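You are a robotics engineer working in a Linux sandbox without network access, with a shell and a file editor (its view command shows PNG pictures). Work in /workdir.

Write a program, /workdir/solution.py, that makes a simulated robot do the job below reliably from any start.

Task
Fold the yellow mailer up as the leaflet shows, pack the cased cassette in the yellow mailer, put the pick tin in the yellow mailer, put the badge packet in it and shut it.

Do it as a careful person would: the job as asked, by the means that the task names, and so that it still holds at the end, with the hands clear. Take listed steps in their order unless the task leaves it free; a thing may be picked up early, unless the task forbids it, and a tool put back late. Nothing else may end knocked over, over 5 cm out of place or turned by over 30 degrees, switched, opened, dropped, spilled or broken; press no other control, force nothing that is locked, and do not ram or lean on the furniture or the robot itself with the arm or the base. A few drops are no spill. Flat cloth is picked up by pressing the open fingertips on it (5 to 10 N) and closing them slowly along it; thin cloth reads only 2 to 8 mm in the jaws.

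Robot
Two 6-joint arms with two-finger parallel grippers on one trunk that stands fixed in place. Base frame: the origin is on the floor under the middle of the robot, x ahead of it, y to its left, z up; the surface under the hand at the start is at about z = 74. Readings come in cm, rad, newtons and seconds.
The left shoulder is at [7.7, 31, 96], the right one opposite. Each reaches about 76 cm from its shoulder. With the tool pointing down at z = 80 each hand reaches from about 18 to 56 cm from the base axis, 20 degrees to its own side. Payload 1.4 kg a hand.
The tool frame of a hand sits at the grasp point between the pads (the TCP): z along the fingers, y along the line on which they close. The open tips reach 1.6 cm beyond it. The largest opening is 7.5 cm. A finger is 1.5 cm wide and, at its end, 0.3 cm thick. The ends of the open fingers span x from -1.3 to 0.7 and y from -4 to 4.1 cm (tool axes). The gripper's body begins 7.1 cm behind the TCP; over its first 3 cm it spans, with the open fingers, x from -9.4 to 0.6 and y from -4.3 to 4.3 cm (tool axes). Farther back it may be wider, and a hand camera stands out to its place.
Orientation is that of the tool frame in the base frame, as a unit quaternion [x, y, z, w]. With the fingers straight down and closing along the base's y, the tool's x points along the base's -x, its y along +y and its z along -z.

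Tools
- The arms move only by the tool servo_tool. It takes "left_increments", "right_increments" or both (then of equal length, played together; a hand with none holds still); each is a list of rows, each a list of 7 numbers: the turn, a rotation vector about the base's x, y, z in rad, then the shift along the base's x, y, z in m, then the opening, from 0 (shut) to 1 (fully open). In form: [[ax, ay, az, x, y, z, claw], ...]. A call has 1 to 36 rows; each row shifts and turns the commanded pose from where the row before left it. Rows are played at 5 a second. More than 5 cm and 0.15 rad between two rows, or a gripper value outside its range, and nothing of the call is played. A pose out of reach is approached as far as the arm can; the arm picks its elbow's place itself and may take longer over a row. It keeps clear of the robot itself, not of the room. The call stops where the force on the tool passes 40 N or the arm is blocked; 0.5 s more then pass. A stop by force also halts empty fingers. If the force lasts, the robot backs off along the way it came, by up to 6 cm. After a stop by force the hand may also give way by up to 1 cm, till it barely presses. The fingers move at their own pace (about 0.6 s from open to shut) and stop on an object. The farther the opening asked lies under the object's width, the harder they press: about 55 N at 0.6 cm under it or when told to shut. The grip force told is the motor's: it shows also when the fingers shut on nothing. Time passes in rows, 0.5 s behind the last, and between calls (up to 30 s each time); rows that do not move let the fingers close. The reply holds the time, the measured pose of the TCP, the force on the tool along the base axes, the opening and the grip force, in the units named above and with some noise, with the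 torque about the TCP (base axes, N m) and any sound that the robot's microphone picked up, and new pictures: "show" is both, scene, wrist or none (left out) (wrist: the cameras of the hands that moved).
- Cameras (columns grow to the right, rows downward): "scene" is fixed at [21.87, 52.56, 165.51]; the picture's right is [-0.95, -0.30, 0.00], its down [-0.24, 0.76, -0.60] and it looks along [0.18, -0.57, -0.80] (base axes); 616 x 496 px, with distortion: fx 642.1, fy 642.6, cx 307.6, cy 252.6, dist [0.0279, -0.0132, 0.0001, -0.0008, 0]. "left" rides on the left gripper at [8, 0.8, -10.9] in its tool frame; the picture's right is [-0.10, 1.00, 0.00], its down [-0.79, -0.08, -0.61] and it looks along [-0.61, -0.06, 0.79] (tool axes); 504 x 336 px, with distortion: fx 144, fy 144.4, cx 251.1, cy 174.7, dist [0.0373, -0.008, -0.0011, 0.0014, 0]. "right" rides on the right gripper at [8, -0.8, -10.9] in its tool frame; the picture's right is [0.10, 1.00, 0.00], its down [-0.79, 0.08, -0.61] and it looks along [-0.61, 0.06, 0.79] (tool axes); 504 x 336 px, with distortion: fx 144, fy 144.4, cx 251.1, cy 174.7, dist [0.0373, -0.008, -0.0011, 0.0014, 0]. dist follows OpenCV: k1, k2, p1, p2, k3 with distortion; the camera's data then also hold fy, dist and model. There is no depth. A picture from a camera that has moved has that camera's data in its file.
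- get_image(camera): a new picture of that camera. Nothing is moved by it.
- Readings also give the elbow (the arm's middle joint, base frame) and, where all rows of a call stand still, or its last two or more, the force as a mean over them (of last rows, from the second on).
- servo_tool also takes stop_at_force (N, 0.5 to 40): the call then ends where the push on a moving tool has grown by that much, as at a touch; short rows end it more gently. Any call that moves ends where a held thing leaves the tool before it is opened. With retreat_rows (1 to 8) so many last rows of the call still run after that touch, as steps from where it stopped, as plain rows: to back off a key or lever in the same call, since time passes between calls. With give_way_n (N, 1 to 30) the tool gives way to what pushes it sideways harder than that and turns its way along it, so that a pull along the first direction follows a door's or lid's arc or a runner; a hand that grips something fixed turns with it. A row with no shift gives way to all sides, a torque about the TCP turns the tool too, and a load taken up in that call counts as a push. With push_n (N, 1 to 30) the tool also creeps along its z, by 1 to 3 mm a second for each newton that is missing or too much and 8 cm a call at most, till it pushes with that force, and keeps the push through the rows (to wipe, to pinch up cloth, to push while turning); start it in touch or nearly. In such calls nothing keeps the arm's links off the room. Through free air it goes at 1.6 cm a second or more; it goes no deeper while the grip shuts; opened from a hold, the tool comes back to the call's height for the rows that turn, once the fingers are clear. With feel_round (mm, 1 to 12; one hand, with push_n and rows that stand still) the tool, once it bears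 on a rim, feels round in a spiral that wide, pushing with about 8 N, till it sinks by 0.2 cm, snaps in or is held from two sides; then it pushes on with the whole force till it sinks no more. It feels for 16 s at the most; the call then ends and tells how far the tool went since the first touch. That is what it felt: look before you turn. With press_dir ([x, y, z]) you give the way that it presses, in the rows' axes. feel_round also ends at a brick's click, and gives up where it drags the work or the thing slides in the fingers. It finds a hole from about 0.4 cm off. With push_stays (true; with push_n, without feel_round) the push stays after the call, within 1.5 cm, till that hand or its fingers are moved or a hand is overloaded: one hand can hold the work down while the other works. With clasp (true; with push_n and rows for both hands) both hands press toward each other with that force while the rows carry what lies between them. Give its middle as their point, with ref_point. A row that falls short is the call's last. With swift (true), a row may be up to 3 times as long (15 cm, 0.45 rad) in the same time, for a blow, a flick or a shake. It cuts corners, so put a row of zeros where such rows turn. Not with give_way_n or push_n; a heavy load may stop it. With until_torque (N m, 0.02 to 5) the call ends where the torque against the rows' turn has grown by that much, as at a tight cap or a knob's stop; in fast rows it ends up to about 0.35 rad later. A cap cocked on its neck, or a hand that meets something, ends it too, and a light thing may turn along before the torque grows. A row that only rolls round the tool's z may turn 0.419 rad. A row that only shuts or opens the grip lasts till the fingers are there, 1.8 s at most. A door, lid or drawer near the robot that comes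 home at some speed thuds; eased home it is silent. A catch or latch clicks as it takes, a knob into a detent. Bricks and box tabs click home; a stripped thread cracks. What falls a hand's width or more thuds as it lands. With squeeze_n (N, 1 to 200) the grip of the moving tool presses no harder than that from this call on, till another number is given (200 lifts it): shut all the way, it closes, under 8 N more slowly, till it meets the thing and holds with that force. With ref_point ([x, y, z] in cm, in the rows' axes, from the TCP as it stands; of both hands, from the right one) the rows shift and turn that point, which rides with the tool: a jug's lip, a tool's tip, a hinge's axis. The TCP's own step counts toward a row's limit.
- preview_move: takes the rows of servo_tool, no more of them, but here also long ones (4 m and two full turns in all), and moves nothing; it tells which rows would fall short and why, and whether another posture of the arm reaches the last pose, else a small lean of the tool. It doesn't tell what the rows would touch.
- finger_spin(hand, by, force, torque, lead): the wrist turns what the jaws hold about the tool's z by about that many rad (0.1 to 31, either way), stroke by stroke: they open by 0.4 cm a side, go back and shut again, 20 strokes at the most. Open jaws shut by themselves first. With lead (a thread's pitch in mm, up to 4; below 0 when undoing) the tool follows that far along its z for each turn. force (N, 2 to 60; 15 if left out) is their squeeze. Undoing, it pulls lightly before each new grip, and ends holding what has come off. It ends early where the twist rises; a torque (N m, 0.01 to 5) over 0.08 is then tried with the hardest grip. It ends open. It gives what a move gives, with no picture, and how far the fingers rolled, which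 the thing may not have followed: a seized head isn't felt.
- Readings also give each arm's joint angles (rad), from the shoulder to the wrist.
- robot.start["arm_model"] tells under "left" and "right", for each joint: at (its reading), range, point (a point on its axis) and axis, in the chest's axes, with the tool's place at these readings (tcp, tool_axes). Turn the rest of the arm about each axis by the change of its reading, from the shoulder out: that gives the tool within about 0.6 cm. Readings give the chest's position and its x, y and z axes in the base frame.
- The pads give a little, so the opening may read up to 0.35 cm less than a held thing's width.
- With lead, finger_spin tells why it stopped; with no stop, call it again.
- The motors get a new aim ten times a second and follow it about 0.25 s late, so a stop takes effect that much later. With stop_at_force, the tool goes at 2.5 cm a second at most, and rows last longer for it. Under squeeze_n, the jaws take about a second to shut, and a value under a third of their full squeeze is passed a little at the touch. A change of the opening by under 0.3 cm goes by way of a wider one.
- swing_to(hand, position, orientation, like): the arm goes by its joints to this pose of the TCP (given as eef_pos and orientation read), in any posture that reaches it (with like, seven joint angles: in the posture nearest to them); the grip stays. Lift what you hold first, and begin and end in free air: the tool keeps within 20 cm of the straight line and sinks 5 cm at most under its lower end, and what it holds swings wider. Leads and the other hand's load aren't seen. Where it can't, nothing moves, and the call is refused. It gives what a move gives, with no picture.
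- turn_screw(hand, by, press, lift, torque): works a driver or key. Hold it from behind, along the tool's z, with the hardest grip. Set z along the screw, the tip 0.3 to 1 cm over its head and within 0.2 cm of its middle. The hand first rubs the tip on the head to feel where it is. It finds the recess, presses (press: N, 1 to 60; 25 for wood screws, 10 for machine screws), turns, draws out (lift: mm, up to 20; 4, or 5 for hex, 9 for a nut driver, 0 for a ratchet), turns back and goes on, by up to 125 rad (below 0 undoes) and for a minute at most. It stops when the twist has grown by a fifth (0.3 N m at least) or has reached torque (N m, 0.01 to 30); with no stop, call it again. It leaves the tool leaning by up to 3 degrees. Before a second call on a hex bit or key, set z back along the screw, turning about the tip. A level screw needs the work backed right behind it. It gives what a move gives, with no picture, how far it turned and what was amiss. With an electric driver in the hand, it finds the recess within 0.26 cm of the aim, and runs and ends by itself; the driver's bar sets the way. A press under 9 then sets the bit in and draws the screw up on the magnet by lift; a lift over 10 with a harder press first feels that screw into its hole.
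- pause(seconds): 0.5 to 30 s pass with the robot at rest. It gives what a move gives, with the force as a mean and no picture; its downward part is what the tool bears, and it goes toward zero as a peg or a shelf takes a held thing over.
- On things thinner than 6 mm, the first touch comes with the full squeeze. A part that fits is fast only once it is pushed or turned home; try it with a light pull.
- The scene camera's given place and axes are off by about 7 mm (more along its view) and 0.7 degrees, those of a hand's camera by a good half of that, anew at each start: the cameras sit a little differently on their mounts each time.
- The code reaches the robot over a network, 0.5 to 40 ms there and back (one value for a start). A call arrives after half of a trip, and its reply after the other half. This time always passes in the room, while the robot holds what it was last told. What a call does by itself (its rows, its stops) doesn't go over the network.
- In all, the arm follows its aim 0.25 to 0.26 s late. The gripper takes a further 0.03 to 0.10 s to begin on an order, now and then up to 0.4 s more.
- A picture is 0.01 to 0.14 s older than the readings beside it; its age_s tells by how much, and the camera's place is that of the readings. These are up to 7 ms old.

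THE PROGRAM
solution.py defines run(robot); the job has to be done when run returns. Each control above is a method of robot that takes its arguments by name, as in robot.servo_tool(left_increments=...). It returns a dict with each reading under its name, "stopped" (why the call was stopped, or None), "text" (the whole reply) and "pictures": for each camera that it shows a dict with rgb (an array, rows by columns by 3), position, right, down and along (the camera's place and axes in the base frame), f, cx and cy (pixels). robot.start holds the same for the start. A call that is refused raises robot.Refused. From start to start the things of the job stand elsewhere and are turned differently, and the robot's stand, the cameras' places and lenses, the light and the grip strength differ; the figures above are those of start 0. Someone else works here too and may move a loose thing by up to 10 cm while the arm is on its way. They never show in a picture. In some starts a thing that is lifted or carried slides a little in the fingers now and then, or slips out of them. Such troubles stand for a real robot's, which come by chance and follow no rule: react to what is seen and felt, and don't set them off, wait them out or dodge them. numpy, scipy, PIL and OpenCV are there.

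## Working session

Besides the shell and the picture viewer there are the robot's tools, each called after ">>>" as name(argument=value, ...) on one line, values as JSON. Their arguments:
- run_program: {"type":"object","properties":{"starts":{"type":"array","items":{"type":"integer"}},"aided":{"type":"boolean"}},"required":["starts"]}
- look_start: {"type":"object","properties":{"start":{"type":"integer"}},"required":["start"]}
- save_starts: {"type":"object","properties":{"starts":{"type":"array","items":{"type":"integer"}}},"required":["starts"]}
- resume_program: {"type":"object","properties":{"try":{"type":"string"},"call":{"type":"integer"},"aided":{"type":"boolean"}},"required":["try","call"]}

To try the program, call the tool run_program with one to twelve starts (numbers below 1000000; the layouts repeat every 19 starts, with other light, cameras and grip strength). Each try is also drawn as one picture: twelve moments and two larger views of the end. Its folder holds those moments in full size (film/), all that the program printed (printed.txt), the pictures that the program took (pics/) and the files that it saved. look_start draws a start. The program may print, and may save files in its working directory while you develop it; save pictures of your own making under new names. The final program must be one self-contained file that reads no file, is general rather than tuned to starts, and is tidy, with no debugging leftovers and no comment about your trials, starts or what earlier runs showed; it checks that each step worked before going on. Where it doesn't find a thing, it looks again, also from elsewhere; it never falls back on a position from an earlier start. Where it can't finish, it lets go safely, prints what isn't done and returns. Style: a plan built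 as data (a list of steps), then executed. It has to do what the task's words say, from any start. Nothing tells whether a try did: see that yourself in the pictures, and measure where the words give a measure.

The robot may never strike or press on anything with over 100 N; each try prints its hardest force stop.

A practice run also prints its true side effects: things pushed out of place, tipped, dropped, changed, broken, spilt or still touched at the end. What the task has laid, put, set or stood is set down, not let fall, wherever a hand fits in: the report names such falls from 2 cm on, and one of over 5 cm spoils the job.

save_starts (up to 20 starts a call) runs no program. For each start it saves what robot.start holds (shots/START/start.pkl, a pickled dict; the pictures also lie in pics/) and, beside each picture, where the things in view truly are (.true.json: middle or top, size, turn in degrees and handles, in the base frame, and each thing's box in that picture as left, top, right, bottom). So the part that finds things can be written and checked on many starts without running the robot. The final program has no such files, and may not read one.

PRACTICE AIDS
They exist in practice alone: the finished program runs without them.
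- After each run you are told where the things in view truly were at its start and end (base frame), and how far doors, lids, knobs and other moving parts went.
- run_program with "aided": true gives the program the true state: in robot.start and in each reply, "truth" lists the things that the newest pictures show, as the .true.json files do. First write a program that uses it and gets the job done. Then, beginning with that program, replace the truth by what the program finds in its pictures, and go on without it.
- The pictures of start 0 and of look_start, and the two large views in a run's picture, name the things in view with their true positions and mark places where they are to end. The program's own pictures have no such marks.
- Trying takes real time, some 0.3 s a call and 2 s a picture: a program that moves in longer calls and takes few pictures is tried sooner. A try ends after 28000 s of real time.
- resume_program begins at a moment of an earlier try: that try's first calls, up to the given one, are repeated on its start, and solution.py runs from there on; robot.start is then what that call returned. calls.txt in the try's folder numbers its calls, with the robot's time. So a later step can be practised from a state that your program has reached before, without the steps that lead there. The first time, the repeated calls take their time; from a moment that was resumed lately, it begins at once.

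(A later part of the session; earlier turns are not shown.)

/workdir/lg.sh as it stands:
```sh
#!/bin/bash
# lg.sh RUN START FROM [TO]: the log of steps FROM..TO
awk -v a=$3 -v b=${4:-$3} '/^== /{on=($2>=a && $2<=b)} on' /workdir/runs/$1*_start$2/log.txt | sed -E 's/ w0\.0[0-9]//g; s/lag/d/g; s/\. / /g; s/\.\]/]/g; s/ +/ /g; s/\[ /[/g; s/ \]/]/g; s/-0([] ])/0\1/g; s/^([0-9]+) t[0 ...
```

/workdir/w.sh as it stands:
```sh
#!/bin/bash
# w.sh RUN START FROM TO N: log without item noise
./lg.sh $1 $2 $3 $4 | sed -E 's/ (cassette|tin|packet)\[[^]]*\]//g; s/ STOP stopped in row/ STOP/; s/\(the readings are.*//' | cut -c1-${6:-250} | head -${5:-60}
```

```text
truly, at the end (base frame, cm): pick tin middle [37.5, -4.5, 75.1], turned 179.0 degrees; badge packet middle [37.4, 1.7, 75.1], turned -179.0 degrees; yellow mailer left wall top middle [37.9, 7.7, 81.5], turned to 86.1 degrees (shut 90.0, open 0.0); yellow mailer left front ear middle [34.4, 7.6, 77.9], turned to 89.5 degrees (shut 90.0, open 0.0); yellow mailer left lid wing middle [38.6, 6.9, 79.1], turned to 89.1 degrees (shut 90.0, open 0.0); yellow mailer left outer wall middle [37.9, 8.0, 77.8], turned to 89.6 degrees (shut 90.0, open 0.0); yellow mailer right wall top middle [38.3, -10.3, 81.5], turned to 89.5 degrees (shut 90.0, open 0.0); yellow mailer left inner wall middle [37.9, 7.3, 77.9], turned to 93.3 degrees (shut 90.0, open 0.0); yellow mailer right front ear middle [34.8, -10.4, 77.9], turned to 89.5 degrees (shut 90.0, open 0.0); yellow mailer right outer wall middle [38.3, -10.7, 77.8], turned to 89.6 degrees (shut 90.0, open 0.0); yellow mailer right lid wing middle [39.0, -9.5, 79.1], turned to 89.1 degrees (shut 90.0, open 0.0); yellow mailer right inner wall middle [38.3, -10.0, 77.9], turned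 to 90.0 degrees (shut 90.0, open 0.0); yellow mailer lid middle [39.0, -1.3, 81.8], turned to 91.4 degrees (shut 90.0, open 0.0); purple plug middle [38.4, 31.1, 74.6], turned 0.0 degrees; blue plug middle [35.4, 32.7, 74.6], turned 0.0 degrees; yellow mailer tuck flap middle [32.8, -1.4, 78.9], turned to 86.6 degrees (shut 90.0, open 0.0)
truly, parts that move: yellow mailer left front ear turns from 90 (shut) to 0 (open) degrees: -0 at the start, -20.6 to 164.2 on the way, 89.5 at the end; yellow mailer left inner wall turns from 90 (shut) to 0 (open) degrees: 0 at the start, -0.1 to 120.4 on the way, 93.3 at the end; yellow mailer right front ear turns from 90 (shut) to 0 (open) degrees: -0 at the start, -20.6 to 165.2 on the way, 89.5 at the end; yellow mailer left wall top turns from 90 (shut) to 0 (open) degrees: 0 at the start, -0.3 to 98.8 on the way, 86.1 at the end; yellow mailer left outer wall turns from 90 (shut) to 0 (open) degrees: -0 at the start, -0.8 to 90.4 on the way, 89.6 at the end; yellow mailer right outer wall turns from 90 (shut) to 0 (open) degrees: -0 at the start, -0.1 to 90.4 on the way, 89.6 at the end; yellow mailer right wall top turns from 90 (shut) to 0 (open) degrees: 0 at the start, -0.2 to 97.7 on the way, 89.5 at the end; yellow mailer front wall turns from 90 (shut) to 0 (open) degrees: -0 at the start, -0 to 144.1 on the way, 85.7 at the end
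Trouble (stand the front wall up): the arms stopped in row 9 (right hand): the force on the tool passed its limit at 40 N (the readings are from after the stop); the commanded pose is now the measured one.
Not yet done: stand the front wall up.
Trouble (stand the front wall up): the arms stopped in row 8 (right hand): the force on the tool passed its limit at 40 N (the readings are from after the stop); the commanded pose is now the measured one.
Not yet done: stand the front wall up.
Trouble (shut the lid): the arms fell short with the right hand.
ALL DONE t 747.8

start 162: the program ran to its end; ended at 711 s after 528 calls; force stops 0; side effects: none; picture: runs/088_start162/film.png
truly, at the start (base frame, cm): yellow mailer middle [27.3, 4.9, 74.1], turned -65.0 degrees; cased cassette middle [43.7, -29.6, 77.4], turned -3.0 degrees; yellow mailer inside top [27.6, 5.1, 74.3], turned -65.0 degrees; pick tin middle [49.7, 34.9, 74.8], turned -50.0 degrees; badge packet middle [34.1, 32.8, 74.8], turned -130.0 degrees; yellow mailer right outer wall middle [32.7, -6.9, 74.1], turned to -0.0 degrees (shut 90.0, open 0.0); yellow mailer right wall top middle [34.4, -10.5, 74.1], turned to 0.0 degrees (shut 90.0, open 0.0); yellow mailer left back ear middle [30.9, 19.5, 74.1], turned to 0.0 degrees (shut 90.0, open 0.0); yellow mailer right inner wall middle [36.1, -14.0, 74.1], turned to 0.0 degrees (shut 90.0, open 0.0); yellow mailer left lid wing middle [39.9, 22.8, 74.1], turned to 0.0 degrees (shut 90.0, open 0.0); yellow mailer right front ear middle [23.6, -9.6, 74.1], turned to -0.0 degrees (shut 90.0, open 0.0); yellow mailer right back ear middle [40.7, -1.7, 74.1], turned to 0.0 degrees (shut 90.0, open 0.0); yellow mailer left wall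 top middle [20.2, 20.4, 74.1], turned to 0.0 degrees (shut 90.0, open 0.0); yellow mailer left outer wall middle [21.8, 16.7, 74.1], turned to -0.0 degrees (shut 90.0, open 0.0); yellow mailer left inner wall middle [18.5, 23.9, 74.1], turned to 0.0 degrees (shut 90.0, open 0.0); yellow mailer back wall middle [36.0, 9.0, 74.1], turned to -0.0 degrees (shut 90.0, open 0.0)
truly, at the end (base frame, cm): yellow mailer left wall top middle [39.1, 8.1, 81.5], turned to 84.6 degrees (shut 90.0, open 0.0); yellow mailer left front ear middle [35.6, 8.0, 77.9], turned to 89.5 degrees (shut 90.0, open 0.0); yellow mailer right wall top middle [39.6, -9.9, 81.5], turned to 80.8 degrees (shut 90.0, open 0.0); yellow mailer left outer wall middle [39.1, 8.4, 77.8], turned to 89.6 degrees (shut 90.0, open 0.0); yellow mailer left inner wall middle [39.2, 7.7, 77.9], turned to 94.8 degrees (shut 90.0, open 0.0); yellow mailer left lid wing middle [40.1, 7.3, 78.6], turned to 89.2 degrees (shut 90.0, open 0.0); yellow mailer right front ear middle [36.0, -10.0, 77.9], turned to 89.5 degrees (shut 90.0, open 0.0); yellow mailer right outer wall middle [39.6, -10.3, 77.8], turned to 89.7 degrees (shut 90.0, open 0.0); yellow mailer right inner wall middle [39.6, -9.6, 78.0], turned to 99.0 degrees (shut 90.0, open 0.0); yellow mailer right lid wing middle [40.5, -9.2, 78.6], turned to 88.8 degrees (shut 90.0, open 0.0); yellow mailer lid middle [40.2, -0.9, 81.3], turned to 96.7 degrees (shut 90.0, open 0.0); yellow mailer tuck flap middle [34.1, -1.0, 77.9], turned to 82.1 degrees (shut 90.0, open 0.0); yellow mailer front wall middle [33.2, -1.1, 77.8], turned to 85.4 degrees (shut 90.0, open 0.0); yellow mailer back wall middle [45.6, -0.8, 77.8], turned to 84.5 degrees (shut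 90.0, open 0.0); purple plug middle [28.4, 46.1, 74.6], turned 0.0 degrees; blue plug middle [25.4, 47.7, 74.6], turned 0.0 degrees
truly, parts that move: yellow mailer right outer wall turns from 90 (shut) to 0 (open) degrees: -0 at the start, -1 to 90.3 on the way, 89.7 at the end; yellow mailer right wall top turns from 90 (shut) to 0 (open) degrees: 0 at the start, -0.3 to 98 on the way, 80.8 at the end; yellow mailer left back ear turns from 90 (shut) to 0 (open) degrees: 0 at the start, 0 to 172 on the way, 89.5 at the end; yellow mailer right inner wall turns from 90 (shut) to 0 (open) degrees: 0 at the start, -0.1 to 119.5 on the way, 99 at the end; yellow mailer left lid wing turns from 90 (shut) to 0 (open) degrees: 0 at the start, -1.4 to 94.5 on the way, 89.2 at the end; yellow mailer right front ear turns from 90 (shut) to 0 (open) degrees: -0 at the start, -19.8 to 164.9 on the way, 89.5 at the end; yellow mailer right back ear turns from 90 (shut) to 0 (open) degrees: 0 at the start, 0 to 172 on the way, 89.5 at the end; yellow mailer left wall top turns from 90 (shut) to 0 (open) degrees: 0 at the start, -0.2 to 98.7 on the way, 84.6 at the end
ALL DONE t 711.4

start 163: the program ran to its end; ended at 745 s after 561 calls; force stops 1, the hardest at 40 N; side effects: none; picture: runs/088_start163/film.png
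truly, at the start (base frame, cm): yellow mailer middle [36.1, -6.6, 74.1], turned -104.0 degrees; cased cassette middle [48.9, -35.2, 77.4], turned -15.0 degrees; yellow mailer inside top [36.5, -6.6, 74.3], turned -104.0 degrees; pick tin middle [42.4, 25.5, 74.8], turned -108.0 degrees; badge packet middle [32.8, 20.9, 74.8], turned 57.0 degrees; yellow mailer left front ear middle [29.7, 7.0, 74.1], turned to -0.0 degrees (shut 90.0, open 0.0); yellow mailer left wall top middle [40.1, 10.0, 74.1], turned to 0.0 degrees (shut 90.0, open 0.0); yellow mailer left outer wall middle [39.1, 6.1, 74.1], turned to -0.0 degrees (shut 90.0, open 0.0); yellow mailer left inner wall middle [41.0, 13.8, 74.1], turned to 0.0 degrees (shut 90.0, open 0.0); yellow mailer front wall middle [26.8, -4.3, 74.1], turned to -0.0 degrees (shut 90.0, open 0.0); yellow mailer right front ear middle [24.2, -15.7, 74.1], turned to -0.0 degrees (shut 90.0, open 0.0); yellow mailer right outer wall middle [33.0, -19.2, 74.1], turned to -0.0 degrees (shut 90.0, open 0.0); yellow mailer right wall top middle [32.1, -23.1, 74.1], turned to 0.0 degrees (shut 90.0, open 0.0); yellow mailer left back ear middle [48.0, 2.6, 74.1], turned to 0.0 degrees (shut 90.0, open 0.0); yellow mailer right inner wall middle [31.2, -26.9, 74.1], turned to 0.0 degrees (shut 90.0, open 0.0); yellow mailer right back ear middle [42.5, -20.1, 74.1], turned to 0.0 degrees (shut 90.0, open 0.0)
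truly, at the end (base frame, cm): yellow mailer left wall top middle [37.0, 7.8, 81.5], turned to 86.5 degrees (shut 90.0, open 0.0); yellow mailer right wall top middle [37.8, -10.2, 81.5], turned to 89.4 degrees (shut 90.0, open 0.0); yellow mailer left front ear middle [33.5, 7.7, 77.9], turned to 89.5 degrees (shut 90.0, open 0.0); yellow mailer left outer wall middle [37.0, 8.1, 77.8], turned to 89.6 degrees (shut 90.0, open 0.0); yellow mailer left lid wing middle [38.0, 7.1, 78.6], turned to 89.2 degrees (shut 90.0, open 0.0); yellow mailer left inner wall middle [37.1, 7.4, 77.9], turned to 93.0 degrees (shut 90.0, open 0.0); yellow mailer right front ear middle [34.3, -10.4, 77.9], turned to 89.5 degrees (shut 90.0, open 0.0); yellow mailer right outer wall middle [37.8, -10.5, 77.8], turned to 89.6 degrees (shut 90.0, open 0.0); yellow mailer right inner wall middle [37.8, -9.8, 77.9], turned to 90.1 degrees (shut 90.0, open 0.0); yellow mailer right lid wing middle [38.7, -9.4, 78.6], turned to 89.1 degrees (shut 90.0, open 0.0); yellow mailer lid middle [38.2, -1.2, 81.3], turned to 96.5 degrees (shut 90.0, open 0.0); yellow mailer tuck flap middle [32.2, -1.4, 77.9], turned to 82.4 degrees (shut 90.0, open 0.0); yellow mailer front wall middle [31.3, -1.5, 77.8], turned to 85.7 degrees (shut 90.0, open 0.0); yellow mailer back wall middle [43.6, -0.9, 77.8], turned to 84.8 degrees (shut 90.0, open 0.0); purple plug middle [33.4, 41.1, 74.6], turned 0.0 degrees; blue plug middle [30.4, 42.7, 74.6], turned 0.0 degrees
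truly, parts that move: yellow mailer left front ear turns from 90 (shut) to 0 (open) degrees: -0 at the start, -24.3 to 164.3 on the way, 89.5 at the end; yellow mailer left wall top turns from 90 (shut) to 0 (open) degrees: 0 at the start, -0.1 to 99.2 on the way, 86.5 at the end; yellow mailer left outer wall turns from 90 (shut) to 0 (open) degrees: -0 at the start, -0.1 to 90.4 on the way, 89.6 at the end; yellow mailer left inner wall turns from 90 (shut) to 0 (open) degrees: 0 at the start, -0.1 to 118.9 on the way, 93 at the end; yellow mailer front wall turns from 90 (shut) to 0 (open) degrees: -0 at the start, -0 to 145.4 on the way, 85.7 at the end; yellow mailer right front ear turns from 90 (shut) to 0 (open) degrees: -0 at the start, -24.3 to 163.3 on the way, 89.5 at the end; yellow mailer right outer wall turns from 90 (shut) to 0 (open) degrees: -0 at the start, -0.2 to 90.4 on the way, 89.6 at the end; yellow mailer right wall top turns from 90 (shut) to 0 (open) degrees: 0 at the start, -0.6 to 98.8 on the way, 89.4 at the end
Trouble (stand the front wall up): the arms stopped in row 8 (right hand): the force on the tool passed its limit at 40 N (the readings are from after the stop); the commanded pose is now the measured one.
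Not yet done: stand the front wall up.
ALL DONE t 744.9

start 169: the program ran to its end; ended at 721 s after 536 calls; force stops 0; side effects: none; picture: runs/088_start169/film.png
truly, at the start (base frame, cm): yellow mailer middle [27.9, -7.2, 74.1], turned -107.0 degrees; cased cassette middle [32.8, -40.0, 77.4], turned 11.0 degrees; yellow mailer inside top [28.2, -7.3, 74.3], turned -107.0 degrees; pick tin middle [20.7, 12.5, 74.8], turned 18.0 degrees; badge packet middle [33.2, 25.3, 74.8], turned -42.0 degrees; yellow mailer left wall top middle [32.8, 9.1, 74.1], turned to 0.0 degrees (shut 90.0, open 0.0); yellow mailer left inner wall middle [33.9, 12.8, 74.1], turned to 0.0 degrees (shut 90.0, open 0.0); yellow mailer left outer wall middle [31.6, 5.3, 74.1], turned to -0.0 degrees (shut 90.0, open 0.0); yellow mailer right back ear middle [33.5, -21.0, 74.1], turned to 0.0 degrees (shut 90.0, open 0.0); yellow mailer right outer wall middle [24.1, -19.6, 74.1], turned to -0.0 degrees (shut 90.0, open 0.0); yellow mailer left front ear middle [22.2, 6.7, 74.1], turned to -0.0 degrees (shut 90.0, open 0.0); yellow mailer back wall middle [37.0, -9.9, 74.1], turned to -0.0 degrees (shut 90.0, open 0.0); yellow mailer right wall top middle [23.0, -23.4, 74.1], turned to 0.0 degrees (shut 90.0, open 0.0); yellow mailer left back ear middle [40.2, 1.2, 74.1], turned to 0.0 degrees (shut 90.0, open 0.0); yellow mailer right front ear middle [15.5, -15.6, 74.1], turned to -0.0 degrees (shut 90.0, open 0.0); yellow mailer right inner wall middle [21.8, -27.2, 74.1], turned to 0.0 degrees (shut 90.0, open 0.0)
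truly, at the end (base frame, cm): yellow mailer left wall top middle [38.5, 7.7, 81.5], turned to 84.6 degrees (shut 90.0, open 0.0); yellow mailer left front ear middle [35.0, 7.6, 77.8], turned to 89.5 degrees (shut 90.0, open 0.0); yellow mailer right wall top middle [38.6, -10.4, 81.5], turned to 86.6 degrees (shut 90.0, open 0.0); yellow mailer left outer wall middle [38.5, 8.0, 77.8], turned to 89.6 degrees (shut 90.0, open 0.0); yellow mailer left lid wing middle [39.4, 6.9, 78.7], turned to 89.2 degrees (shut 90.0, open 0.0); yellow mailer left inner wall middle [38.5, 7.3, 77.9], turned to 94.8 degrees (shut 90.0, open 0.0); yellow mailer left back ear middle [42.1, 7.7, 77.9], turned to 89.5 degrees (shut 90.0, open 0.0); yellow mailer right front ear middle [35.1, -10.4, 77.8], turned to 89.5 degrees (shut 90.0, open 0.0); yellow mailer right outer wall middle [38.6, -10.7, 77.8], turned to 89.6 degrees (shut 90.0, open 0.0); yellow mailer right lid wing middle [39.5, -9.6, 78.7], turned to 89.2 degrees (shut 90.0, open 0.0); yellow mailer right inner wall middle [38.6, -10.0, 77.9], turned to 92.9 degrees (shut 90.0, open 0.0); yellow mailer lid middle [39.4, -1.4, 81.4], turned to 95.3 degrees (shut 90.0, open 0.0); yellow mailer tuck flap middle [33.3, -1.4, 78.2], turned to 83.4 degrees (shut 90.0, open 0.0); yellow mailer front wall middle [32.4, -1.4, 77.8], turned to 85.9 degrees (shut 90.0, open 0.0); yellow mailer back wall middle [44.8, -1.3, 77.8], turned to 84.4 degrees (shut 90.0, open 0.0); purple plug middle [28.4, 36.1, 74.6], turned 0.0 degrees
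truly, parts that move: yellow mailer left wall top turns from 90 (shut) to 0 (open) degrees: 0 at the start, -0.1 to 99.1 on the way, 84.6 at the end; yellow mailer left inner wall turns from 90 (shut) to 0 (open) degrees: 0 at the start, -0.1 to 118 on the way, 94.8 at the end; yellow mailer left outer wall turns from 90 (shut) to 0 (open) degrees: -0 at the start, -0.3 to 90.4 on the way, 89.6 at the end; yellow mailer right back ear turns from 90 (shut) to 0 (open) degrees: 0 at the start, 0 to 172 on the way, 89.5 at the end; yellow mailer right outer wall turns from 90 (shut) to 0 (open) degrees: -0 at the start, -0.1 to 90.5 on the way, 89.6 at the end; yellow mailer left front ear turns from 90 (shut) to 0 (open) degrees: -0 at the start, -26.5 to 163.7 on the way, 89.5 at the end; yellow mailer back wall turns from 90 (shut) to 0 (open) degrees: -0 at the start, -0 to 92.3 on the way, 84.4 at the end; yellow mailer right wall top turns from 90 (shut) to 0 (open) degrees: 0 at the start, -0.4 to 91.7 on the way, 86.6 at the end
Not yet done: square the blank up.
Trouble (shut the lid): the arms fell short with the right hand.
ALL DONE t 720.8

start 172: the program ran to its end; ended at 597 s after 462 calls; force stops 0; side effects: none; picture: runs/088_start172/film.png
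truly, at the start (base frame, cm): yellow mailer middle [42.7, 8.6, 74.1], turned -105.0 degrees; cased cassette middle [43.9, -31.1, 77.4], turned 5.0 degrees; yellow mailer inside top [43.1, 8.5, 74.3], turned -105.0 degrees; pick tin middle [57.3, 37.4, 74.8], turned 33.0 degrees; badge packet middle [36.1, 37.6, 74.8], turned -1.0 degrees; yellow mailer left front ear middle [36.6, 22.3, 74.1], turned to -0.0 degrees (shut 90.0, open 0.0); yellow mailer left wall top middle [47.0, 25.1, 74.1], turned to 0.0 degrees (shut 90.0, open 0.0); yellow mailer left outer wall middle [46.0, 21.2, 74.1], turned to -0.0 degrees (shut 90.0, open 0.0); yellow mailer right front ear middle [30.7, -0.3, 74.1], turned to -0.0 degrees (shut 90.0, open 0.0); yellow mailer left inner wall middle [48.0, 28.9, 74.1], turned to 0.0 degrees (shut 90.0, open 0.0); yellow mailer front wall middle [33.5, 11.0, 74.1], turned to -0.0 degrees (shut 90.0, open 0.0); yellow mailer right wall top middle [38.5, -7.8, 74.1], turned to 0.0 degrees (shut 90.0, open 0.0); yellow mailer right outer wall middle [39.5, -3.9, 74.1], turned to -0.0 degrees (shut 90.0, open 0.0); yellow mailer right inner wall middle [37.5, -11.6, 74.1], turned to 0.0 degrees (shut 90.0, open 0.0); purple plug middle [43.4, 46.1, 74.6], turned 0.0 degrees; blue plug middle [40.4, 47.7, 74.6], turned 0.0 degrees
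truly, at the end (base frame, cm): yellow mailer middle [32.9, 1.9, 74.1], turned -86.0 degrees; cased cassette middle [52.8, -29.8, 77.4], turned -20.0 degrees; yellow mailer inside top [33.3, 1.9, 74.3], turned -86.0 degrees; pick tin middle [57.3, 37.4, 74.8], turned 33.0 degrees; badge packet middle [36.1, 37.6, 74.8], turned -1.0 degrees; yellow mailer left lid wing middle [39.5, 13.2, 87.1], turned to -1.3 degrees (shut 90.0, open 0.0); yellow mailer left wall top middle [32.3, 10.9, 81.5], turned to 87.7 degrees (shut 90.0, open 0.0); yellow mailer left outer wall middle [32.3, 11.2, 77.8], turned to 89.6 degrees (shut 90.0, open 0.0); yellow mailer left back ear middle [35.9, 11.1, 77.9], turned to 89.5 degrees (shut 90.0, open 0.0); yellow mailer left inner wall middle [32.3, 10.5, 77.9], turned to 91.8 degrees (shut 90.0, open 0.0); yellow mailer left front ear middle [28.8, 10.6, 77.8], turned to 89.5 degrees (shut 90.0, open 0.0); yellow mailer tuck flap middle [41.1, 2.4, 96.1], turned to -0.0 degrees (shut 90.0, open 0.0); yellow mailer right lid wing middle [40.8, -8.6, 87.1], turned to 0.1 degrees (shut 90.0, open 0.0); yellow mailer lid middle [40.1, 2.3, 87.1], turned to -0.3 degrees (shut 90.0, open 0.0); yellow mailer right wall top middle [33.4, -7.1, 81.5], turned to 87.8 degrees (shut 90.0, open 0.0); yellow mailer right outer wall middle [33.5, -7.5, 77.8], turned to 89.6 degrees (shut 90.0, open 0.0)
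truly, parts that move: yellow mailer left front ear turns from 90 (shut) to 0 (open) degrees: -0 at the start, -26.4 to 164.7 on the way, 89.5 at the end; yellow mailer left wall top turns from 90 (shut) to 0 (open) degrees: 0 at the start, -0.1 to 99.3 on the way, 87.7 at the end; yellow mailer left outer wall turns from 90 (shut) to 0 (open) degrees: -0 at the start, -0.1 to 90.4 on the way, 89.6 at the end; yellow mailer right front ear turns from 90 (shut) to 0 (open) degrees: -0 at the start, -26.4 to 164.4 on the way, 89.5 at the end; yellow mailer left inner wall turns from 90 (shut) to 0 (open) degrees: 0 at the start, -0.1 to 119.5 on the way, 91.8 at the end; yellow mailer front wall turns from 90 (shut) to 0 (open) degrees: -0 at the start, -0 to 146.1 on the way, 86.1 at the end; yellow mailer right wall top turns from 90 (shut) to 0 (open) degrees: 0 at the start, -0.5 to 90.6 on the way, 87.8 at the end; yellow mailer right outer wall turns from 90 (shut) to 0 (open) degrees: -0 at the start, -0 to 90.4 on the way, 89.6 at the end
Not yet done: bend the back wall further.
Not yet done: stand the front wall up.
Trouble (roll the right wall in): the left fingers read 0.0 cm.
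Not yet done: roll the right wall in.
Trouble (set the box in the middle): the arms fell short with the left hand.
Not yet done: set the box in the middle.
Trouble (set the box in the middle): the arms fell short with the left hand.
Not yet done: set the box in the middle.
Trouble (set the box in the middle): the arms fell short with the left hand.
Not yet done: set the box in the middle.
Trouble (set the box in the middle): the arms fell short with the left hand.
Not yet done: set the box in the middle.
Trouble (set the box in the middle): the arms fell short with the left hand.
Not yet done: set the box in the middle.
FAILED at 17 set the box in the middle t 596.5
```

```bash
cd /workdir; ./w.sh 088 159 15 16 60 260 | tail -42; echo; ./w.sh 088 172 16 17 70 260
```

```text
358 1862>1822 L[-9.3 1.5 3.7] d[-0.7 -0.9 -0.9] F[7 1 3] w1.72 g6 | lwt=73 liw=107
359 1862>1824 L[-9 1.3 4] d[-0.9 -0.8 -1.2] F[-5 -2 7] w1.41 g44 | lwt=67 liw=113
360 1862>1825 L[-8.8 1.2 3.7] d[-0.1 -0.6 -0.6] F[2 2 3] w0.82 g42 | lwt=60 liw=120
361 1862>1827 L[-8.7 1.1 3.5] d[-0.2 -0.6 -0.4] F[-1 0 2] w1.15 g8 | lwt=69 liw=107
362 1862>1829 L[-8.8 1.6 1.9] d[-0.2 -1.3 -2.8] F[2 2 -2] w1.31 | lwt=81 liw=98 !heard: click, click STOP 8 (left hand): the held thing left the tool; the co
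363 274>2230 R[9.3 3.2 5.1] d[0 0 0] F[-1 1 0] w0.22
364 274>2230 L[-8.8 1.7 1.9] d[0 0 0] F[2 0 -1] w1.03 g1
365 1862>1829 R[9.2 3.1 5] d[-0.5 -0.2 -0.1] F[1 1 -2] w0.22 L[-8.7 1.5 1.5] d[-0.3 -1.2 -2.3] F[-2 -2 13] w1.03
366 1862>1829 L[-8.6 1.5 1.5] d[-0.3 -1.4 -3] F[-4 -2 17] w1.03 g2
367 1862>1829 L[-8.6 1.6 1.4] d[-0.3 -1.6 -3.6] F[-5 -5 23] w1.04 g2 | lwt=91 liw=89
368 1862>1829 L[-8.6 1.6 1.3] d[-0.3 -1.8 -4.3] F[-7 -5 27] w1.06 g3
369 1862>1832 L[-9.3 0.5 1.9] d[0.3 0 0.6] F[3 1 -6] w1.06 g3
370 1862>1838 L[-9.1 0.6 2.8] d[0.2 0 0.2] F[0 0 -1] w2.44
371 1863>1848 L[-9 0.4 2.8] d[0.1 0.1 0.2] F[1 0 -1] w3.13
372 1863>1849 L[-9.6 -1.7 9.7] d[0.1 0.2 0.5] F[3 2 -3] w3.13
373 1850>1059 L[-22 0.8 16.5] d[-0.1 0.2 0.3] F[-1 -1 -1] w3.95
374 1865>1581 R[8.7 3 5.1] d[0 -0.2 -0.1] F[0 0 1] w3.00
375 1865>1582 R[9 -0.5 10.2] d[0 -0.1 -0.1] F[-1 4 -3] w3.00
376 1866>1059 R[19.9 -1.8 17.1] d[0 0.1 0.2] F[1 -1 0] w4.00
 LOOK39 pics..143 ok 0.83/801 0.5s M[34.1 -6.9 73.9 -82.6] err[1.2 0.3 -0.6] bw=89(89)
== 16 roll the right wall in call 379 t 506
380 1859>1751 L[-9.3 0.5 11.2] d[0.3 0.1 -0.2] F[-3 0 0] w3.33
381 1859>1752 L[-9.3 0.4 11] d[0.4 1.9 -6.9] F[-1 0 0] w3.33 !left hand out of reach, row 1 (row 1: the arm would meet the robot's body; short by 1.3 cm
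# Trouble (roll the right wall in): the arms fell short with the left hand.
382 2132>2120 R[19.9 -2.8 17] d[0 0 0] F[0 1 0] w5.01
383 2132>2120 L[-9.5 -1.5 17.5] d[0.2 1.8 -6.6] F[0 0 -1] w4.34
384 2124>1059 R[19.9 -2.8 17.1] d[0 0.1 0.1] F[0 0 0] w4.05 L[-21.7 0.5 23.8] d[0.1 1.9 -6.8] F[0 0 -1] w4.04
385 274>2230 R[19.9 -2.8 17.1] d[0 0.1 0.1] F[-1 -1 0] w4.05
386 274>2230 L[-21.8 2.7 17.3] d[0 0 -0.2] F[1 1 2] w4.04
 LOOK40 pics..146 ok 0.83/802 2.3s M[34.1 -6.9 73.8 -82.6] err[1.2 0.3 -0.6] row=0(0) rwt=0(-0) riw=-0(0)
# Not yet done: roll the right wall in.
390 1859>1751 L[-9.2 0.5 11.2] d[0.3 0 -0.1] F[-2 1 1] w3.45
391 1859>1752 L[-9.2 0.5 11.2] d[0.3 1.8 -7] F[-2 0 0] w3.45 !left hand out of reach, row 1 (row 1: the arm would meet the robot's body; short by 1.5 cm
# Trouble (roll the right wall in): the arms fell short with the left hand.
392 2132>2120 R[20 -2.7 17.2] d[-0.1 -0.1 -0.1] F[0 1 1] w5.04
393 2132>2120 L[-9.5 -1.6 17.7] d[0.3 1.9 -6.7] F[-1 1 0] w4.42
394 2124>1059 R[19.9 -2.7 17.2] d[0 0 0] F[0 0 -1] w4.03 L[-21.7 0.6 23.9] d[0 1.9 -6.8] F[1 0 -1] w3.94
395 274>2230 R[19.9 -2.7 17.2] d[0 0 0] F[0 1 0] w4.03
396 274>2230 L[-21.7 2.7 17.4] d[-0.1 0 -0.2] F[0 -1 3] w3.94
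 LOOK41 pics..149 ok 0.84/805 1.9s M[34.1 -6.9 73.8 -82.6] err[1.2 0.3 -0.6] row=0(0) rwt=0(-0) riw=-1(0)
# Not yet done: roll the right wall in.
400 1859>1751 L[-9 0.5 11.2] d[0.1 0.1 -0.1] F[-1 -1 0] w3.39

== 16 roll the right wall in call 338 t 477
339 1859>1751 L[-7.8 0.8 11.1] d[-1.1 -0.3 -0.2] F[-1 0 1] w3.36
340 1859>1752 L[-6.8 3.2 5.1] d[-2.1 -0.6 -1] F[0 -2 3] w3.35 M[34.8 2.1 74.2 -86 0]
341 1859>1753 L[-7 3 5] d[-1.9 -0.4 -0.8] F[-1 0 0]
# Trouble (roll the right wall in): the left fingers read 0.0 cm.
342 2132>2120 R[18.7 -3.9 17.1] d[0.1 0 0] F[0 0 0] w5.02
343 2132>2120 L[-5.8 3.3 5] d[-1.2 -0.2 0] F[0 -1 2] w2.98
344 2132>2123 L[-5.8 0.1 7.3] d[-1.4 -0.2 0] F[0 2 -4] w2.98
345 2124>1059 R[18.8 -3.9 17.1] d[0.2 0.1 0.1] F[-1 3 2] w3.98 L[-21.4 1.5 17.2] d[-1.2 -0.2 0] F[0 -1 -1] w3.97
346 274>2230 R[19 -3.9 17.1] d[0 0 0.1] F[-1 0 1] w3.98
347 274>2230 L[-22.4 1.4 17.2] d[-0.3 -0.1 0.1] F[-2 -2 -2] w3.97
 LOOK35 pics..129 ok 0.80/753 1.9s M[34.7 1.9 73.8 -86.5] err[0.1 -0.4 0.5] row=1(0) rwt=-2(-0) riw=-0(0)
# Not yet done: roll the right wall in.
351 1859>1751 L[-8.9 0.4 11.3] d[0 0.1 -0.2] F[-1 0 2] w3.39
352 1859>1752 L[-8.9 2.6 4.3] d[-0.1 0 -0.1] F[-1 -3 4] w3.39
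353 1859>1753 L[-8.9 2.5 4.3] d[-0.1 0 0] F[-1 -1 1] w0.85 g60
354 1802>1772 R[26.5 0.6 9.2] d[0 -0.1 -0.2] F[-1 0 2] L[-9.6 2.5 4.2] d[0 0 0] F[1 0 -1] w0.85 g60 M[34.5 2.2 75.5 -87 8]
355 1802>1773 R[22.2 0.8 1.5] d[-0.3 -0.2 0] F[1 -1 3]
356 1802>1774 R[19.7 0.9 4.9] d[-0.3 -0.3 0.3] F[1 -3 -1] L[-9.3 2.5 4.3] d[0.3 0.1 0] F[-3 -2 -3] w0.85 g61 | rwt=10 row=24 riw=9 M[34.6 2.4 74.2 -87 0]
357 1802>1775 R[9.7 0.4 10.5] d[-0.4 0.2 0.3] F[2 0 0] | rwt=5 row=84 riw=4
 LOOK36 pics..132 ok 0.88/475 0.5s M[34.4 2.3 73.9 -86.2] err[-0.2 -0.1 0.8] row=85(85)
361 1859>1807 R[8.7 0.9 8.1] d[-0.1 -0.4 -0.2] F[2 -2 -1] w6.26 | rwt=36 row=90 riw=14
362 1859>1808 R[7.5 1.4 4.4] d[0.8 -0.8 -0.8] F[1 0 3] w5.66 | rwt=90 riw=43
363 1860>1848 L[-8.6 2.9 4.1] d[0.1 0.1 0] F[0 0 0] w3.17
364 1860>1849 L[-9.6 0.8 10.8] d[0.1 0.1 0.4] F[0 2 -5] w3.17
365 1850>1059 L[-20.7 0.8 17.2] d[0 0 -0.1] F[0 -2 0] w3.94
 LOOK37 pics..135 ok 0.76/496 0.5s M[34.6 2 73.9 -86.2] err[0 -0.3 0.8] 
369 1862>1822 R[7.6 1.7 4] d[2.2 -1 -1.2] F[0 1 -1] w1.61 | rfe=90 rwt=70 riw=107 M[34.8 3.7 74.4 -86 2] STOP 6 (right hand): the held thing left the tool; the c
370 274>2230 R[7.6 1.6 4] d[0 0.1 0] F[1 -1 0] w1.61
371 274>2230 L[-20.9 0.7 17.3] d[0 0 0] F[0 -2 0] w3.94
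372 1862>1822 R[8.8 1.3 3.5] d[1.1 -0.7 -0.7] F[-1 -1 3] w1.64 g2 L[-20.9 0.7 17.2] d[0 0 0] F[-1 -3 -1] w3.94 | rwt=77 riw=103 M[34.6 2.9 74.1 -85 0]
373 1862>1824 R[7.2 1.7 4.6] d[2.5 -1.1 -1.7] F[4 -2 9] w0.92 g58 | rwt=60 riw=120 M[34.9 4 74.7 -85 3]
374 1862>1825 R[7.8 1.2 3.7] d[1 -0.6 -0.6] F[-1 0 1] w0.80 g52
375 1862>1827 R[8.3 0.9 3.5] d[0.6 -0.4 -0.4] F[-1 -1 0] w1.00 g5 | rwt=69 riw=109 M[34.5 3 74.2 -87 0]
376 1862>1829 R[7.9 1.8 1.4] d[0.9 -1.4 -2.3] F[1 -3 13] w0.98 g7
377 1862>1829 R[7.8 1.8 1.4] d[1 -1.5 -2.9] F[2 -5 20] w0.98 g7
378 1862>1829 R[7.8 1.7 1.4] d[1 -1.7 -3.6] F[4 -6 24] w0.98 g7
379 1862>1829 R[7.8 1.6 1.2] d[1 -1.8 -4.1] F[6 -7 31] w1.03 g8 M[34.6 3.5 74.1 -86 0]
380 1862>1832 R[8.9 0.5 1.6] d[0 0 0.9] F[0 -1 1] w0.94 g2 M[33.4 2.3 74.3 -86 1] STOP 6 (right hand): the held thing left the tool; the c
381 274>2230 R[8.9 0.5 1.6] d[0 0 0] F[-1 0 0] w0.94 g2
382 274>2230 L[-20.9 0.7 17.3] d[0 0 0] F[0 1 0] w3.94
383 1862>1832 R[9.2 0.2 2.1] d[-0.3 0.3 0.4] F[-1 0 -5] w0.94 g2 L[-20.9 0.7 17.2] d[0 0 0] F[-1 -1 0] w3.94
384 1862>1824 R[9.1 0.2 2.1] d[-0.2 0.4 0.4] F[0 0 0] w0.84 g58 M[33.1 2 74.7 -87 2]
385 1862>1825 R[9.2 0.1 2.5] d[-0.3 0.4 0.5] F[0 0 -3] w0.84 g58
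386 1862>1827 R[9.1 0.3 2.8] d[-0.2 0.2 0.2] F[-1 1 0] w0.90 g5
387 1862>1829 R[8.4 1.2 1.2] d[0.4 -0.9 -2.1] F[3 -4 15] w0.92 g5 | rwt=80 riw=100 M[34.1 2.8 74.2 -87 0] !heard: click, click
388 1862>1829 R[8.4 1.2 1.2] d[0.5 -1.1 -2.8] F[5 -5 20] w0.93 g5
389 1862>1829 R[8.4 1.3 1.1] d[0.4 -1.3 -3.4] F[4 -6 29] w0.93 g6 | rwt=89 riw=92
390 1862>1832 R[9.4 0.1 2] d[-0.5 0.4 0.5] F[-1 0 -2] w0.93 g5 M[32.7 1.8 74.7 -86 3]
391 1862>1838 R[9.1 0.4 2.8] d[-0.2 0.1 0.2] F[0 -1 -1] w2.53 M[32.9 1.9 74.1 -86 0]
392 1863>1848 R[9 0.5 2.9] d[-0.1 0 0.1] F[-1 -1 -1] w3.22
393 1863>1849 R[9.6 -1.6 9.9] d[-0.1 0.1 0.2] F[-1 -1 -5] w3.22
394 1850>1059 R[21 -2.1 17.2] d[0 0.1 -0.2] F[-1 -2 0] w4.04
 LOOK38 pics..138 ok 0.78/798 0.5s M[33 1.6 73.8 -85.9] err[0.1 -0.3 0.1] bw=83(84)
== 17 set the box in the middle call 397 t 548
 LOOK39 pics..141 ok 0.78/800 0.3s M[33 1.6 73.8 -85.9] err[0.1 -0.3 0.1] 
401 1883>1751 L[-9 0.5 11.2] d[0 0 -0.2] F[-1 0 1] w3.36
402 1883>1752 L[-8.8 1.1 9.2] d[-0.2 1.5 -5.7] F[2 -1 2] w3.36 !left hand out of reach, row 2 (row 2: the arm would meet the robot's body; short by 0.4 cm
# Trouble (set the box in the middle): the arms fell short with the left hand.
403 2132>2120 R[20.6 -0.7 17.5] d[0 0 0] F[-1 0 0] w5.03
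404 2132>2120 L[-9 -0.3 14.4] d[0.2 1.5 -5.3] F[-1 -1 -1] w4.34
405 2124>1059 R[25.6 -1 17.2] d[0 0.1 0.1] F[-1 0 0] w4.03 L[-16.4 0.5 22.6] d[0.1 1.6 -5.3] F[-1 -1 -1] w4.05
406 274>2230 R[25.6 -1 17.2] d[0 0.1 0.1] F[0 -1 -1] w4.03
407 274>2230 L[-16.3 2.2 17.5] d[0 -0.1 -0.2] F[1 -1 3] w4.05
 LOOK40 pics..144 ok 0.78/766 0.4s M[33 1.7 73.8 -85.9] err[0.1 -0.2 0.1] 
# Not yet done: set the box in the middle.
 LOOK41 pics..147 ok 0.78/765 0.3s M[33 1.7 73.8 -85.9] err[0.1 -0.2 0.1] 
414 1883>1751 L[-9 0.5 11.2] d[0 0 -0.2] F[0 0 1] w3.35
415 1883>1752 L[-8.9 1.2 9.2] d[-0.1 1.4 -5.7] F[-2 -1 1] w3.35 !left hand out of reach, row 2 (row 2: the arm would meet the robot's body; short by 0.4 cm
# Trouble (set the box in the middle): the arms fell short with the left hand.
```

```bash
cd /workdir; for s in 160 161; do ./w.sh 088 $s 23 23 70 330 | tail -14; done; for s in 155 163; do ./w.sh 088 $s 12 12 22 260; done
```

```text
531 2056>2037 R[-1.6 -3.2 8.1] d[0.9 -3.5 -3.5] F[1 5 13] w7.44
532 2059 R[-0.3 -6.7 14.3] d[-0.3 -0.2 0.3] F[0 1 -1] w7.47 M[38.2 -1.7 74.1 -88 0]
533 2060 R[-0.1 -3 13.3] d[0.1 0 -0.3] F[3 -3 -1]
534 2061 R[-0.1 -2.9 9.2] d[0 0 -6.2] F[0 1 1] !right hand out of reach, row 5 (row 5: the arm would meet the other arm; short by 0.6 cm a
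# Trouble (shut the lid): the arms fell short with the right hand.
535 2132>2120 R[-0.1 -2.9 14.6] d[0 0 -5.4] F[1 0 -1] w3.01
536 2132>2123 R[0.1 -3.8 18.4] d[-0.2 -0.2 -5.4] F[3 -3 -3] w3.01
537 2132>2120 L[2.9 10.9 4.8] d[0.2 0 0.2] F[0 1 -1] w6.50
538 2132>2123 L[-0.2 11 6.8] d[0 0 0.5] F[3 7 -3] w6.50
539 2124>1059 R[22.1 -6.4 22.7] d[0 -0.2 -5.9] F[-1 1 0] w4.00 L[-19.8 -5.6 16.9] d[0 0.2 0.4] F[1 0 -1] w4.00
540 274>2230 R[22.2 -6.5 17] d[0 -0.1 -0.2] F[-1 0 3] w4.00
541 274>2230 L[-19.7 -5.4 17.2] d[-0.1 0 0.1] F[-1 -1 -1] w4.00
 LOOK52 pics..192 ok 0.92/796 1.5s M[37.4 -1.9 74 -87.7] err[-0.8 -0.2 0.3] lid=88(90) tuck=85(87)
# ALL DONE t 724.5
552 2056>2037 R[-1.8 -3.5 7.9] d[1.1 -2.7 -2.2] F[1 4 8] w7.50 | lid=90 tuck=87 M[39.6 -0.9 74.1 -89 0]
553 2056>2037 R[-1.8 -3.6 7.8] d[1.1 -3.1 -3.4] F[-1 6 10] w7.49
554 2059 R[-0.5 -6.6 14.1] d[-0.1 -0.3 0.4] F[1 -1 -1] w7.50 M[38.1 -1.3 74.1 -89 0]
555 2060 R[-0.3 -3 13.2] d[0.3 0.1 -0.2] F[4 -4 0]
556 2061 R[-0.4 -2.9 11.3] d[0.3 -0.1 -8.3] F[0 -1 2] !right hand out of reach, row 3 (row 3: the arm would meet the other arm; short by 0.8 cm a
# Trouble (shut the lid): the arms fell short with the right hand.
557 2132>2120 R[-0.7 -2.8 19] d[0.3 -0.1 -7.7] F[1 -1 -1] w3.01
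558 2132>2120 L[3.3 10.6 5] d[0.1 0.1 0.2] F[1 3 0] w6.48
559 2132>2123 L[0.1 10.5 7.3] d[0.1 0.2 0.3] F[2 3 -1] w6.48
560 2124>1059 R[22.8 -6.1 24.6] d[0.2 -0.4 -8] F[-1 1 1] w3.99 L[-18.9 -6.3 16.8] d[0 0 0.1] F[1 1 0] w3.96
561 274>2230 R[23.1 -6.4 16.9] d[0 -0.2 -0.2] F[-1 0 3] w3.99
562 274>2230 L[-18.9 -6.3 16.8] d[0 0 0.1] F[0 0 -1] w3.96
 LOOK55 pics..198 ok 0.92/741 1.4s M[37.8 -1.2 73.9 -88.5] err[-0.3 0.1 0.5] lid=90(91) tuck=84(87)
# ALL DONE t 747.8
== 12 stand the front wall up call 192 t 278
193 1664 R[14 -0.1 13.9] d[0 0.1 0.1] F[-2 4 0] w3.01 L[-12.3 -9.6 12.7] d[0.4 -0.4 0.3] F[-2 0 -4] w3.99
194 1665 L[-8.7 -11.8 5.2] d[0.3 -0.3 0.3] F[-1 0 1] w3.99
 LOOK18 pics..78 ok 0.78/768 1.0s M[39.9 -6.4 74 -89.2] err[0.1 -0.1 -0.2] fw=22(22)
198 1670 L[-5.4 -9.9 2.1] d[0.4 -0.2 0.4] F[-2 -2 3] w3.99
199 1672 L[-4.7 -7.8 4.7] d[-0.2 -0.9 -0.5] F[0 -1 1] w0.24 | fw=55 M[40.6 -7 74.5 -89 2]
200 1676 L[-4.9 -6 4.4] d[-0.5 -1.5 -0.8] F[0 -5 4] w0.24 | bw=40 fw=121 M[37.1 -7.1 74.4 -91 1]
 LOOK19 pics..81 ok 0.85/674 0.8s M[37.3 -7.1 74.1 -90.7] err[0.2 0 0.3] fw=120(121)
204 1681>1025 R[4.6 3.1 1.7] d[0 -0.1 -0.2] F[-2 1 2] w1.53
205 1681>1026 R[4.4 3.2 0.1] d[0.2 -0.1 -3.4] F[2 -4 18] w1.49
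206 1683 L[-5.1 -1.7 4.1] d[0.2 3.6 -2.3] F[-2 -3 3] w3.55 | bw=34 fw=102 M[38.9 -7.1 74.2 -94 0] STOP 9 (right hand): the force on the tool passed its li
207 274>2230 R[4.5 2.9 0.4] d[0 0.1 0] F[0 0 0] w1.55 | fw=83 M[41.8 -7.6 74.2 -96 0]
208 274>2230 L[-4.9 -1.1 3.6] d[0 0.1 -0.1] F[2 3 -1] w3.77
# Trouble (stand the front wall up): the arms stopped in row 9 (right hand): the force on the tool passed its limit at 40 N 
209 2132>2120 R[4.5 2.9 0.4] d[0 0 0] F[0 0 0] w3.02
210 2132>2123 R[4.7 2.2 4] d[-0.2 0.1 0.3] F[1 0 -1] w3.02
211 2132>2120 L[-5 -1.2 3.6] d[0 0 0] F[0 0 0] w4.75 | fw=77
212 2132>2123 L[-7.7 -0.4 6] d[0.1 0.2 0.4] F[0 -1 -1] w4.75 | fw=73
213 2124>1059 R[20.5 -2.8 16.2] d[0 -0.2 0.1] F[0 3 1] w3.97 L[-21.6 -3.6 17.4] d[0.1 0 0.3] F[0 0 0] w3.97
214 274>2230 R[20.5 -2.8 16.2] d[0 -0.2 0.1] F[-1 1 0] w3.97
215 274>2230 L[-21.5 -3.6 17.4] d[0 0.1 0.3] F[0 2 -1] w3.97
 LOOK20 pics..84 ok 0.84/842 1.6s M[42 -7.4 74 -97.3] err[0.1 0 -0.3] fw=72(72)
== 12 stand the front wall up call 226 t 305
227 1664 R[13.9 -0.1 13.8] d[0.1 0.1 0.2] F[-2 7 0] w2.98 L[-12.1 -9.9 13.1] d[0.1 -0.1 -0.1] F[-4 -5 -2] w3.98
228 1665 L[-8.5 -12 5.5] d[0 -0.1 -0.1] F[0 0 3] w3.98
 LOOK18 pics..84 ok 0.76/741 1.1s M[40.3 -4.2 73.9 -90] err[0.7 -0.5 0] fw=22(21)
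232 1670 L[-5.1 -10.1 2.6] d[0.2 0 -0.1] F[-2 -1 2] w3.98
233 1672 L[-4.3 -7.7 5.4] d[-0.6 -0.9 -1.1] F[1 0 -1] w0.25 | fw=53 M[40.9 -4.6 74.6 -90 3]
234 1676 L[-4.5 -6.8 5] d[-0.7 -1.1 -1.3] F[0 -4 5] w0.25 | fw=122 bw=40 M[36 -4.6 74.3 -90 1]
 LOOK19 pics..87 ok 0.79/465 1.0s M[36.6 -4.9 74.1 -90.3] err[0.6 -0.3 -0.3] fw=120(122)
238 1681>1025 R[4.6 3.3 1.6] d[0 -0.2 -0.1] F[0 0 1] w1.52
239 1681>1026 R[4.5 3.3 0.2] d[0 -0.3 -3.5] F[4 -5 19] w1.51
240 1683 L[-5 -1.7 4.1] d[0 3.6 -2.4] F[-2 -2 2] w3.58 | fw=111 bw=33 M[36.9 -4.5 74.2 -91 0] STOP 8 (right hand): the force on the tool passed its li
241 274>2230 R[4.7 3 0.4] d[-0.1 0 0.1] F[1 0 1] w1.52 | fw=96 M[39 -4.8 74.1 -95 0]
242 274>2230 L[-4.8 -1.2 3.8] d[-0.1 0.1 0] F[0 2 -1] w3.80
# Trouble (stand the front wall up): the arms stopped in row 8 (right hand): the force on the tool passed its limit at 40 N 
243 2132>2120 R[4.9 3 0.4] d[-0.2 0 0] F[-1 0 1] w3.01
244 2132>2123 R[5 2.2 4] d[-0.2 0.1 0.3] F[-1 2 -2] w3.01 | fw=81 M[40.5 -5 74.2 -98 0]
245 2132>2120 L[-4.8 -1.3 3.8] d[0 0.1 0] F[-1 -2 0] w4.78 | fw=76
246 2132>2123 L[-7.5 -0.5 6.3] d[0.1 0.2 0.4] F[1 -2 -3] w4.78 | fw=72
247 2124>1059 R[20.6 -2.5 16.3] d[0 -0.1 0] F[-1 0 0] w4.02 L[-21.5 -2.9 17.3] d[0.1 0.1 0.2] F[0 0 -1] w3.99
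248 274>2230 R[20.6 -2.5 16.3] d[0 -0.1 0] F[0 -1 -1] w4.02
249 274>2230 L[-21.5 -2.9 17.4] d[0.1 0.1 0.2] F[-1 -1 -1] w3.99
 LOOK20 pics..90 ok 0.85/776 1.4s M[41.2 -5.3 73.9 -98.8] err[0.6 -0.4 -0.8] fw=71(72)
```

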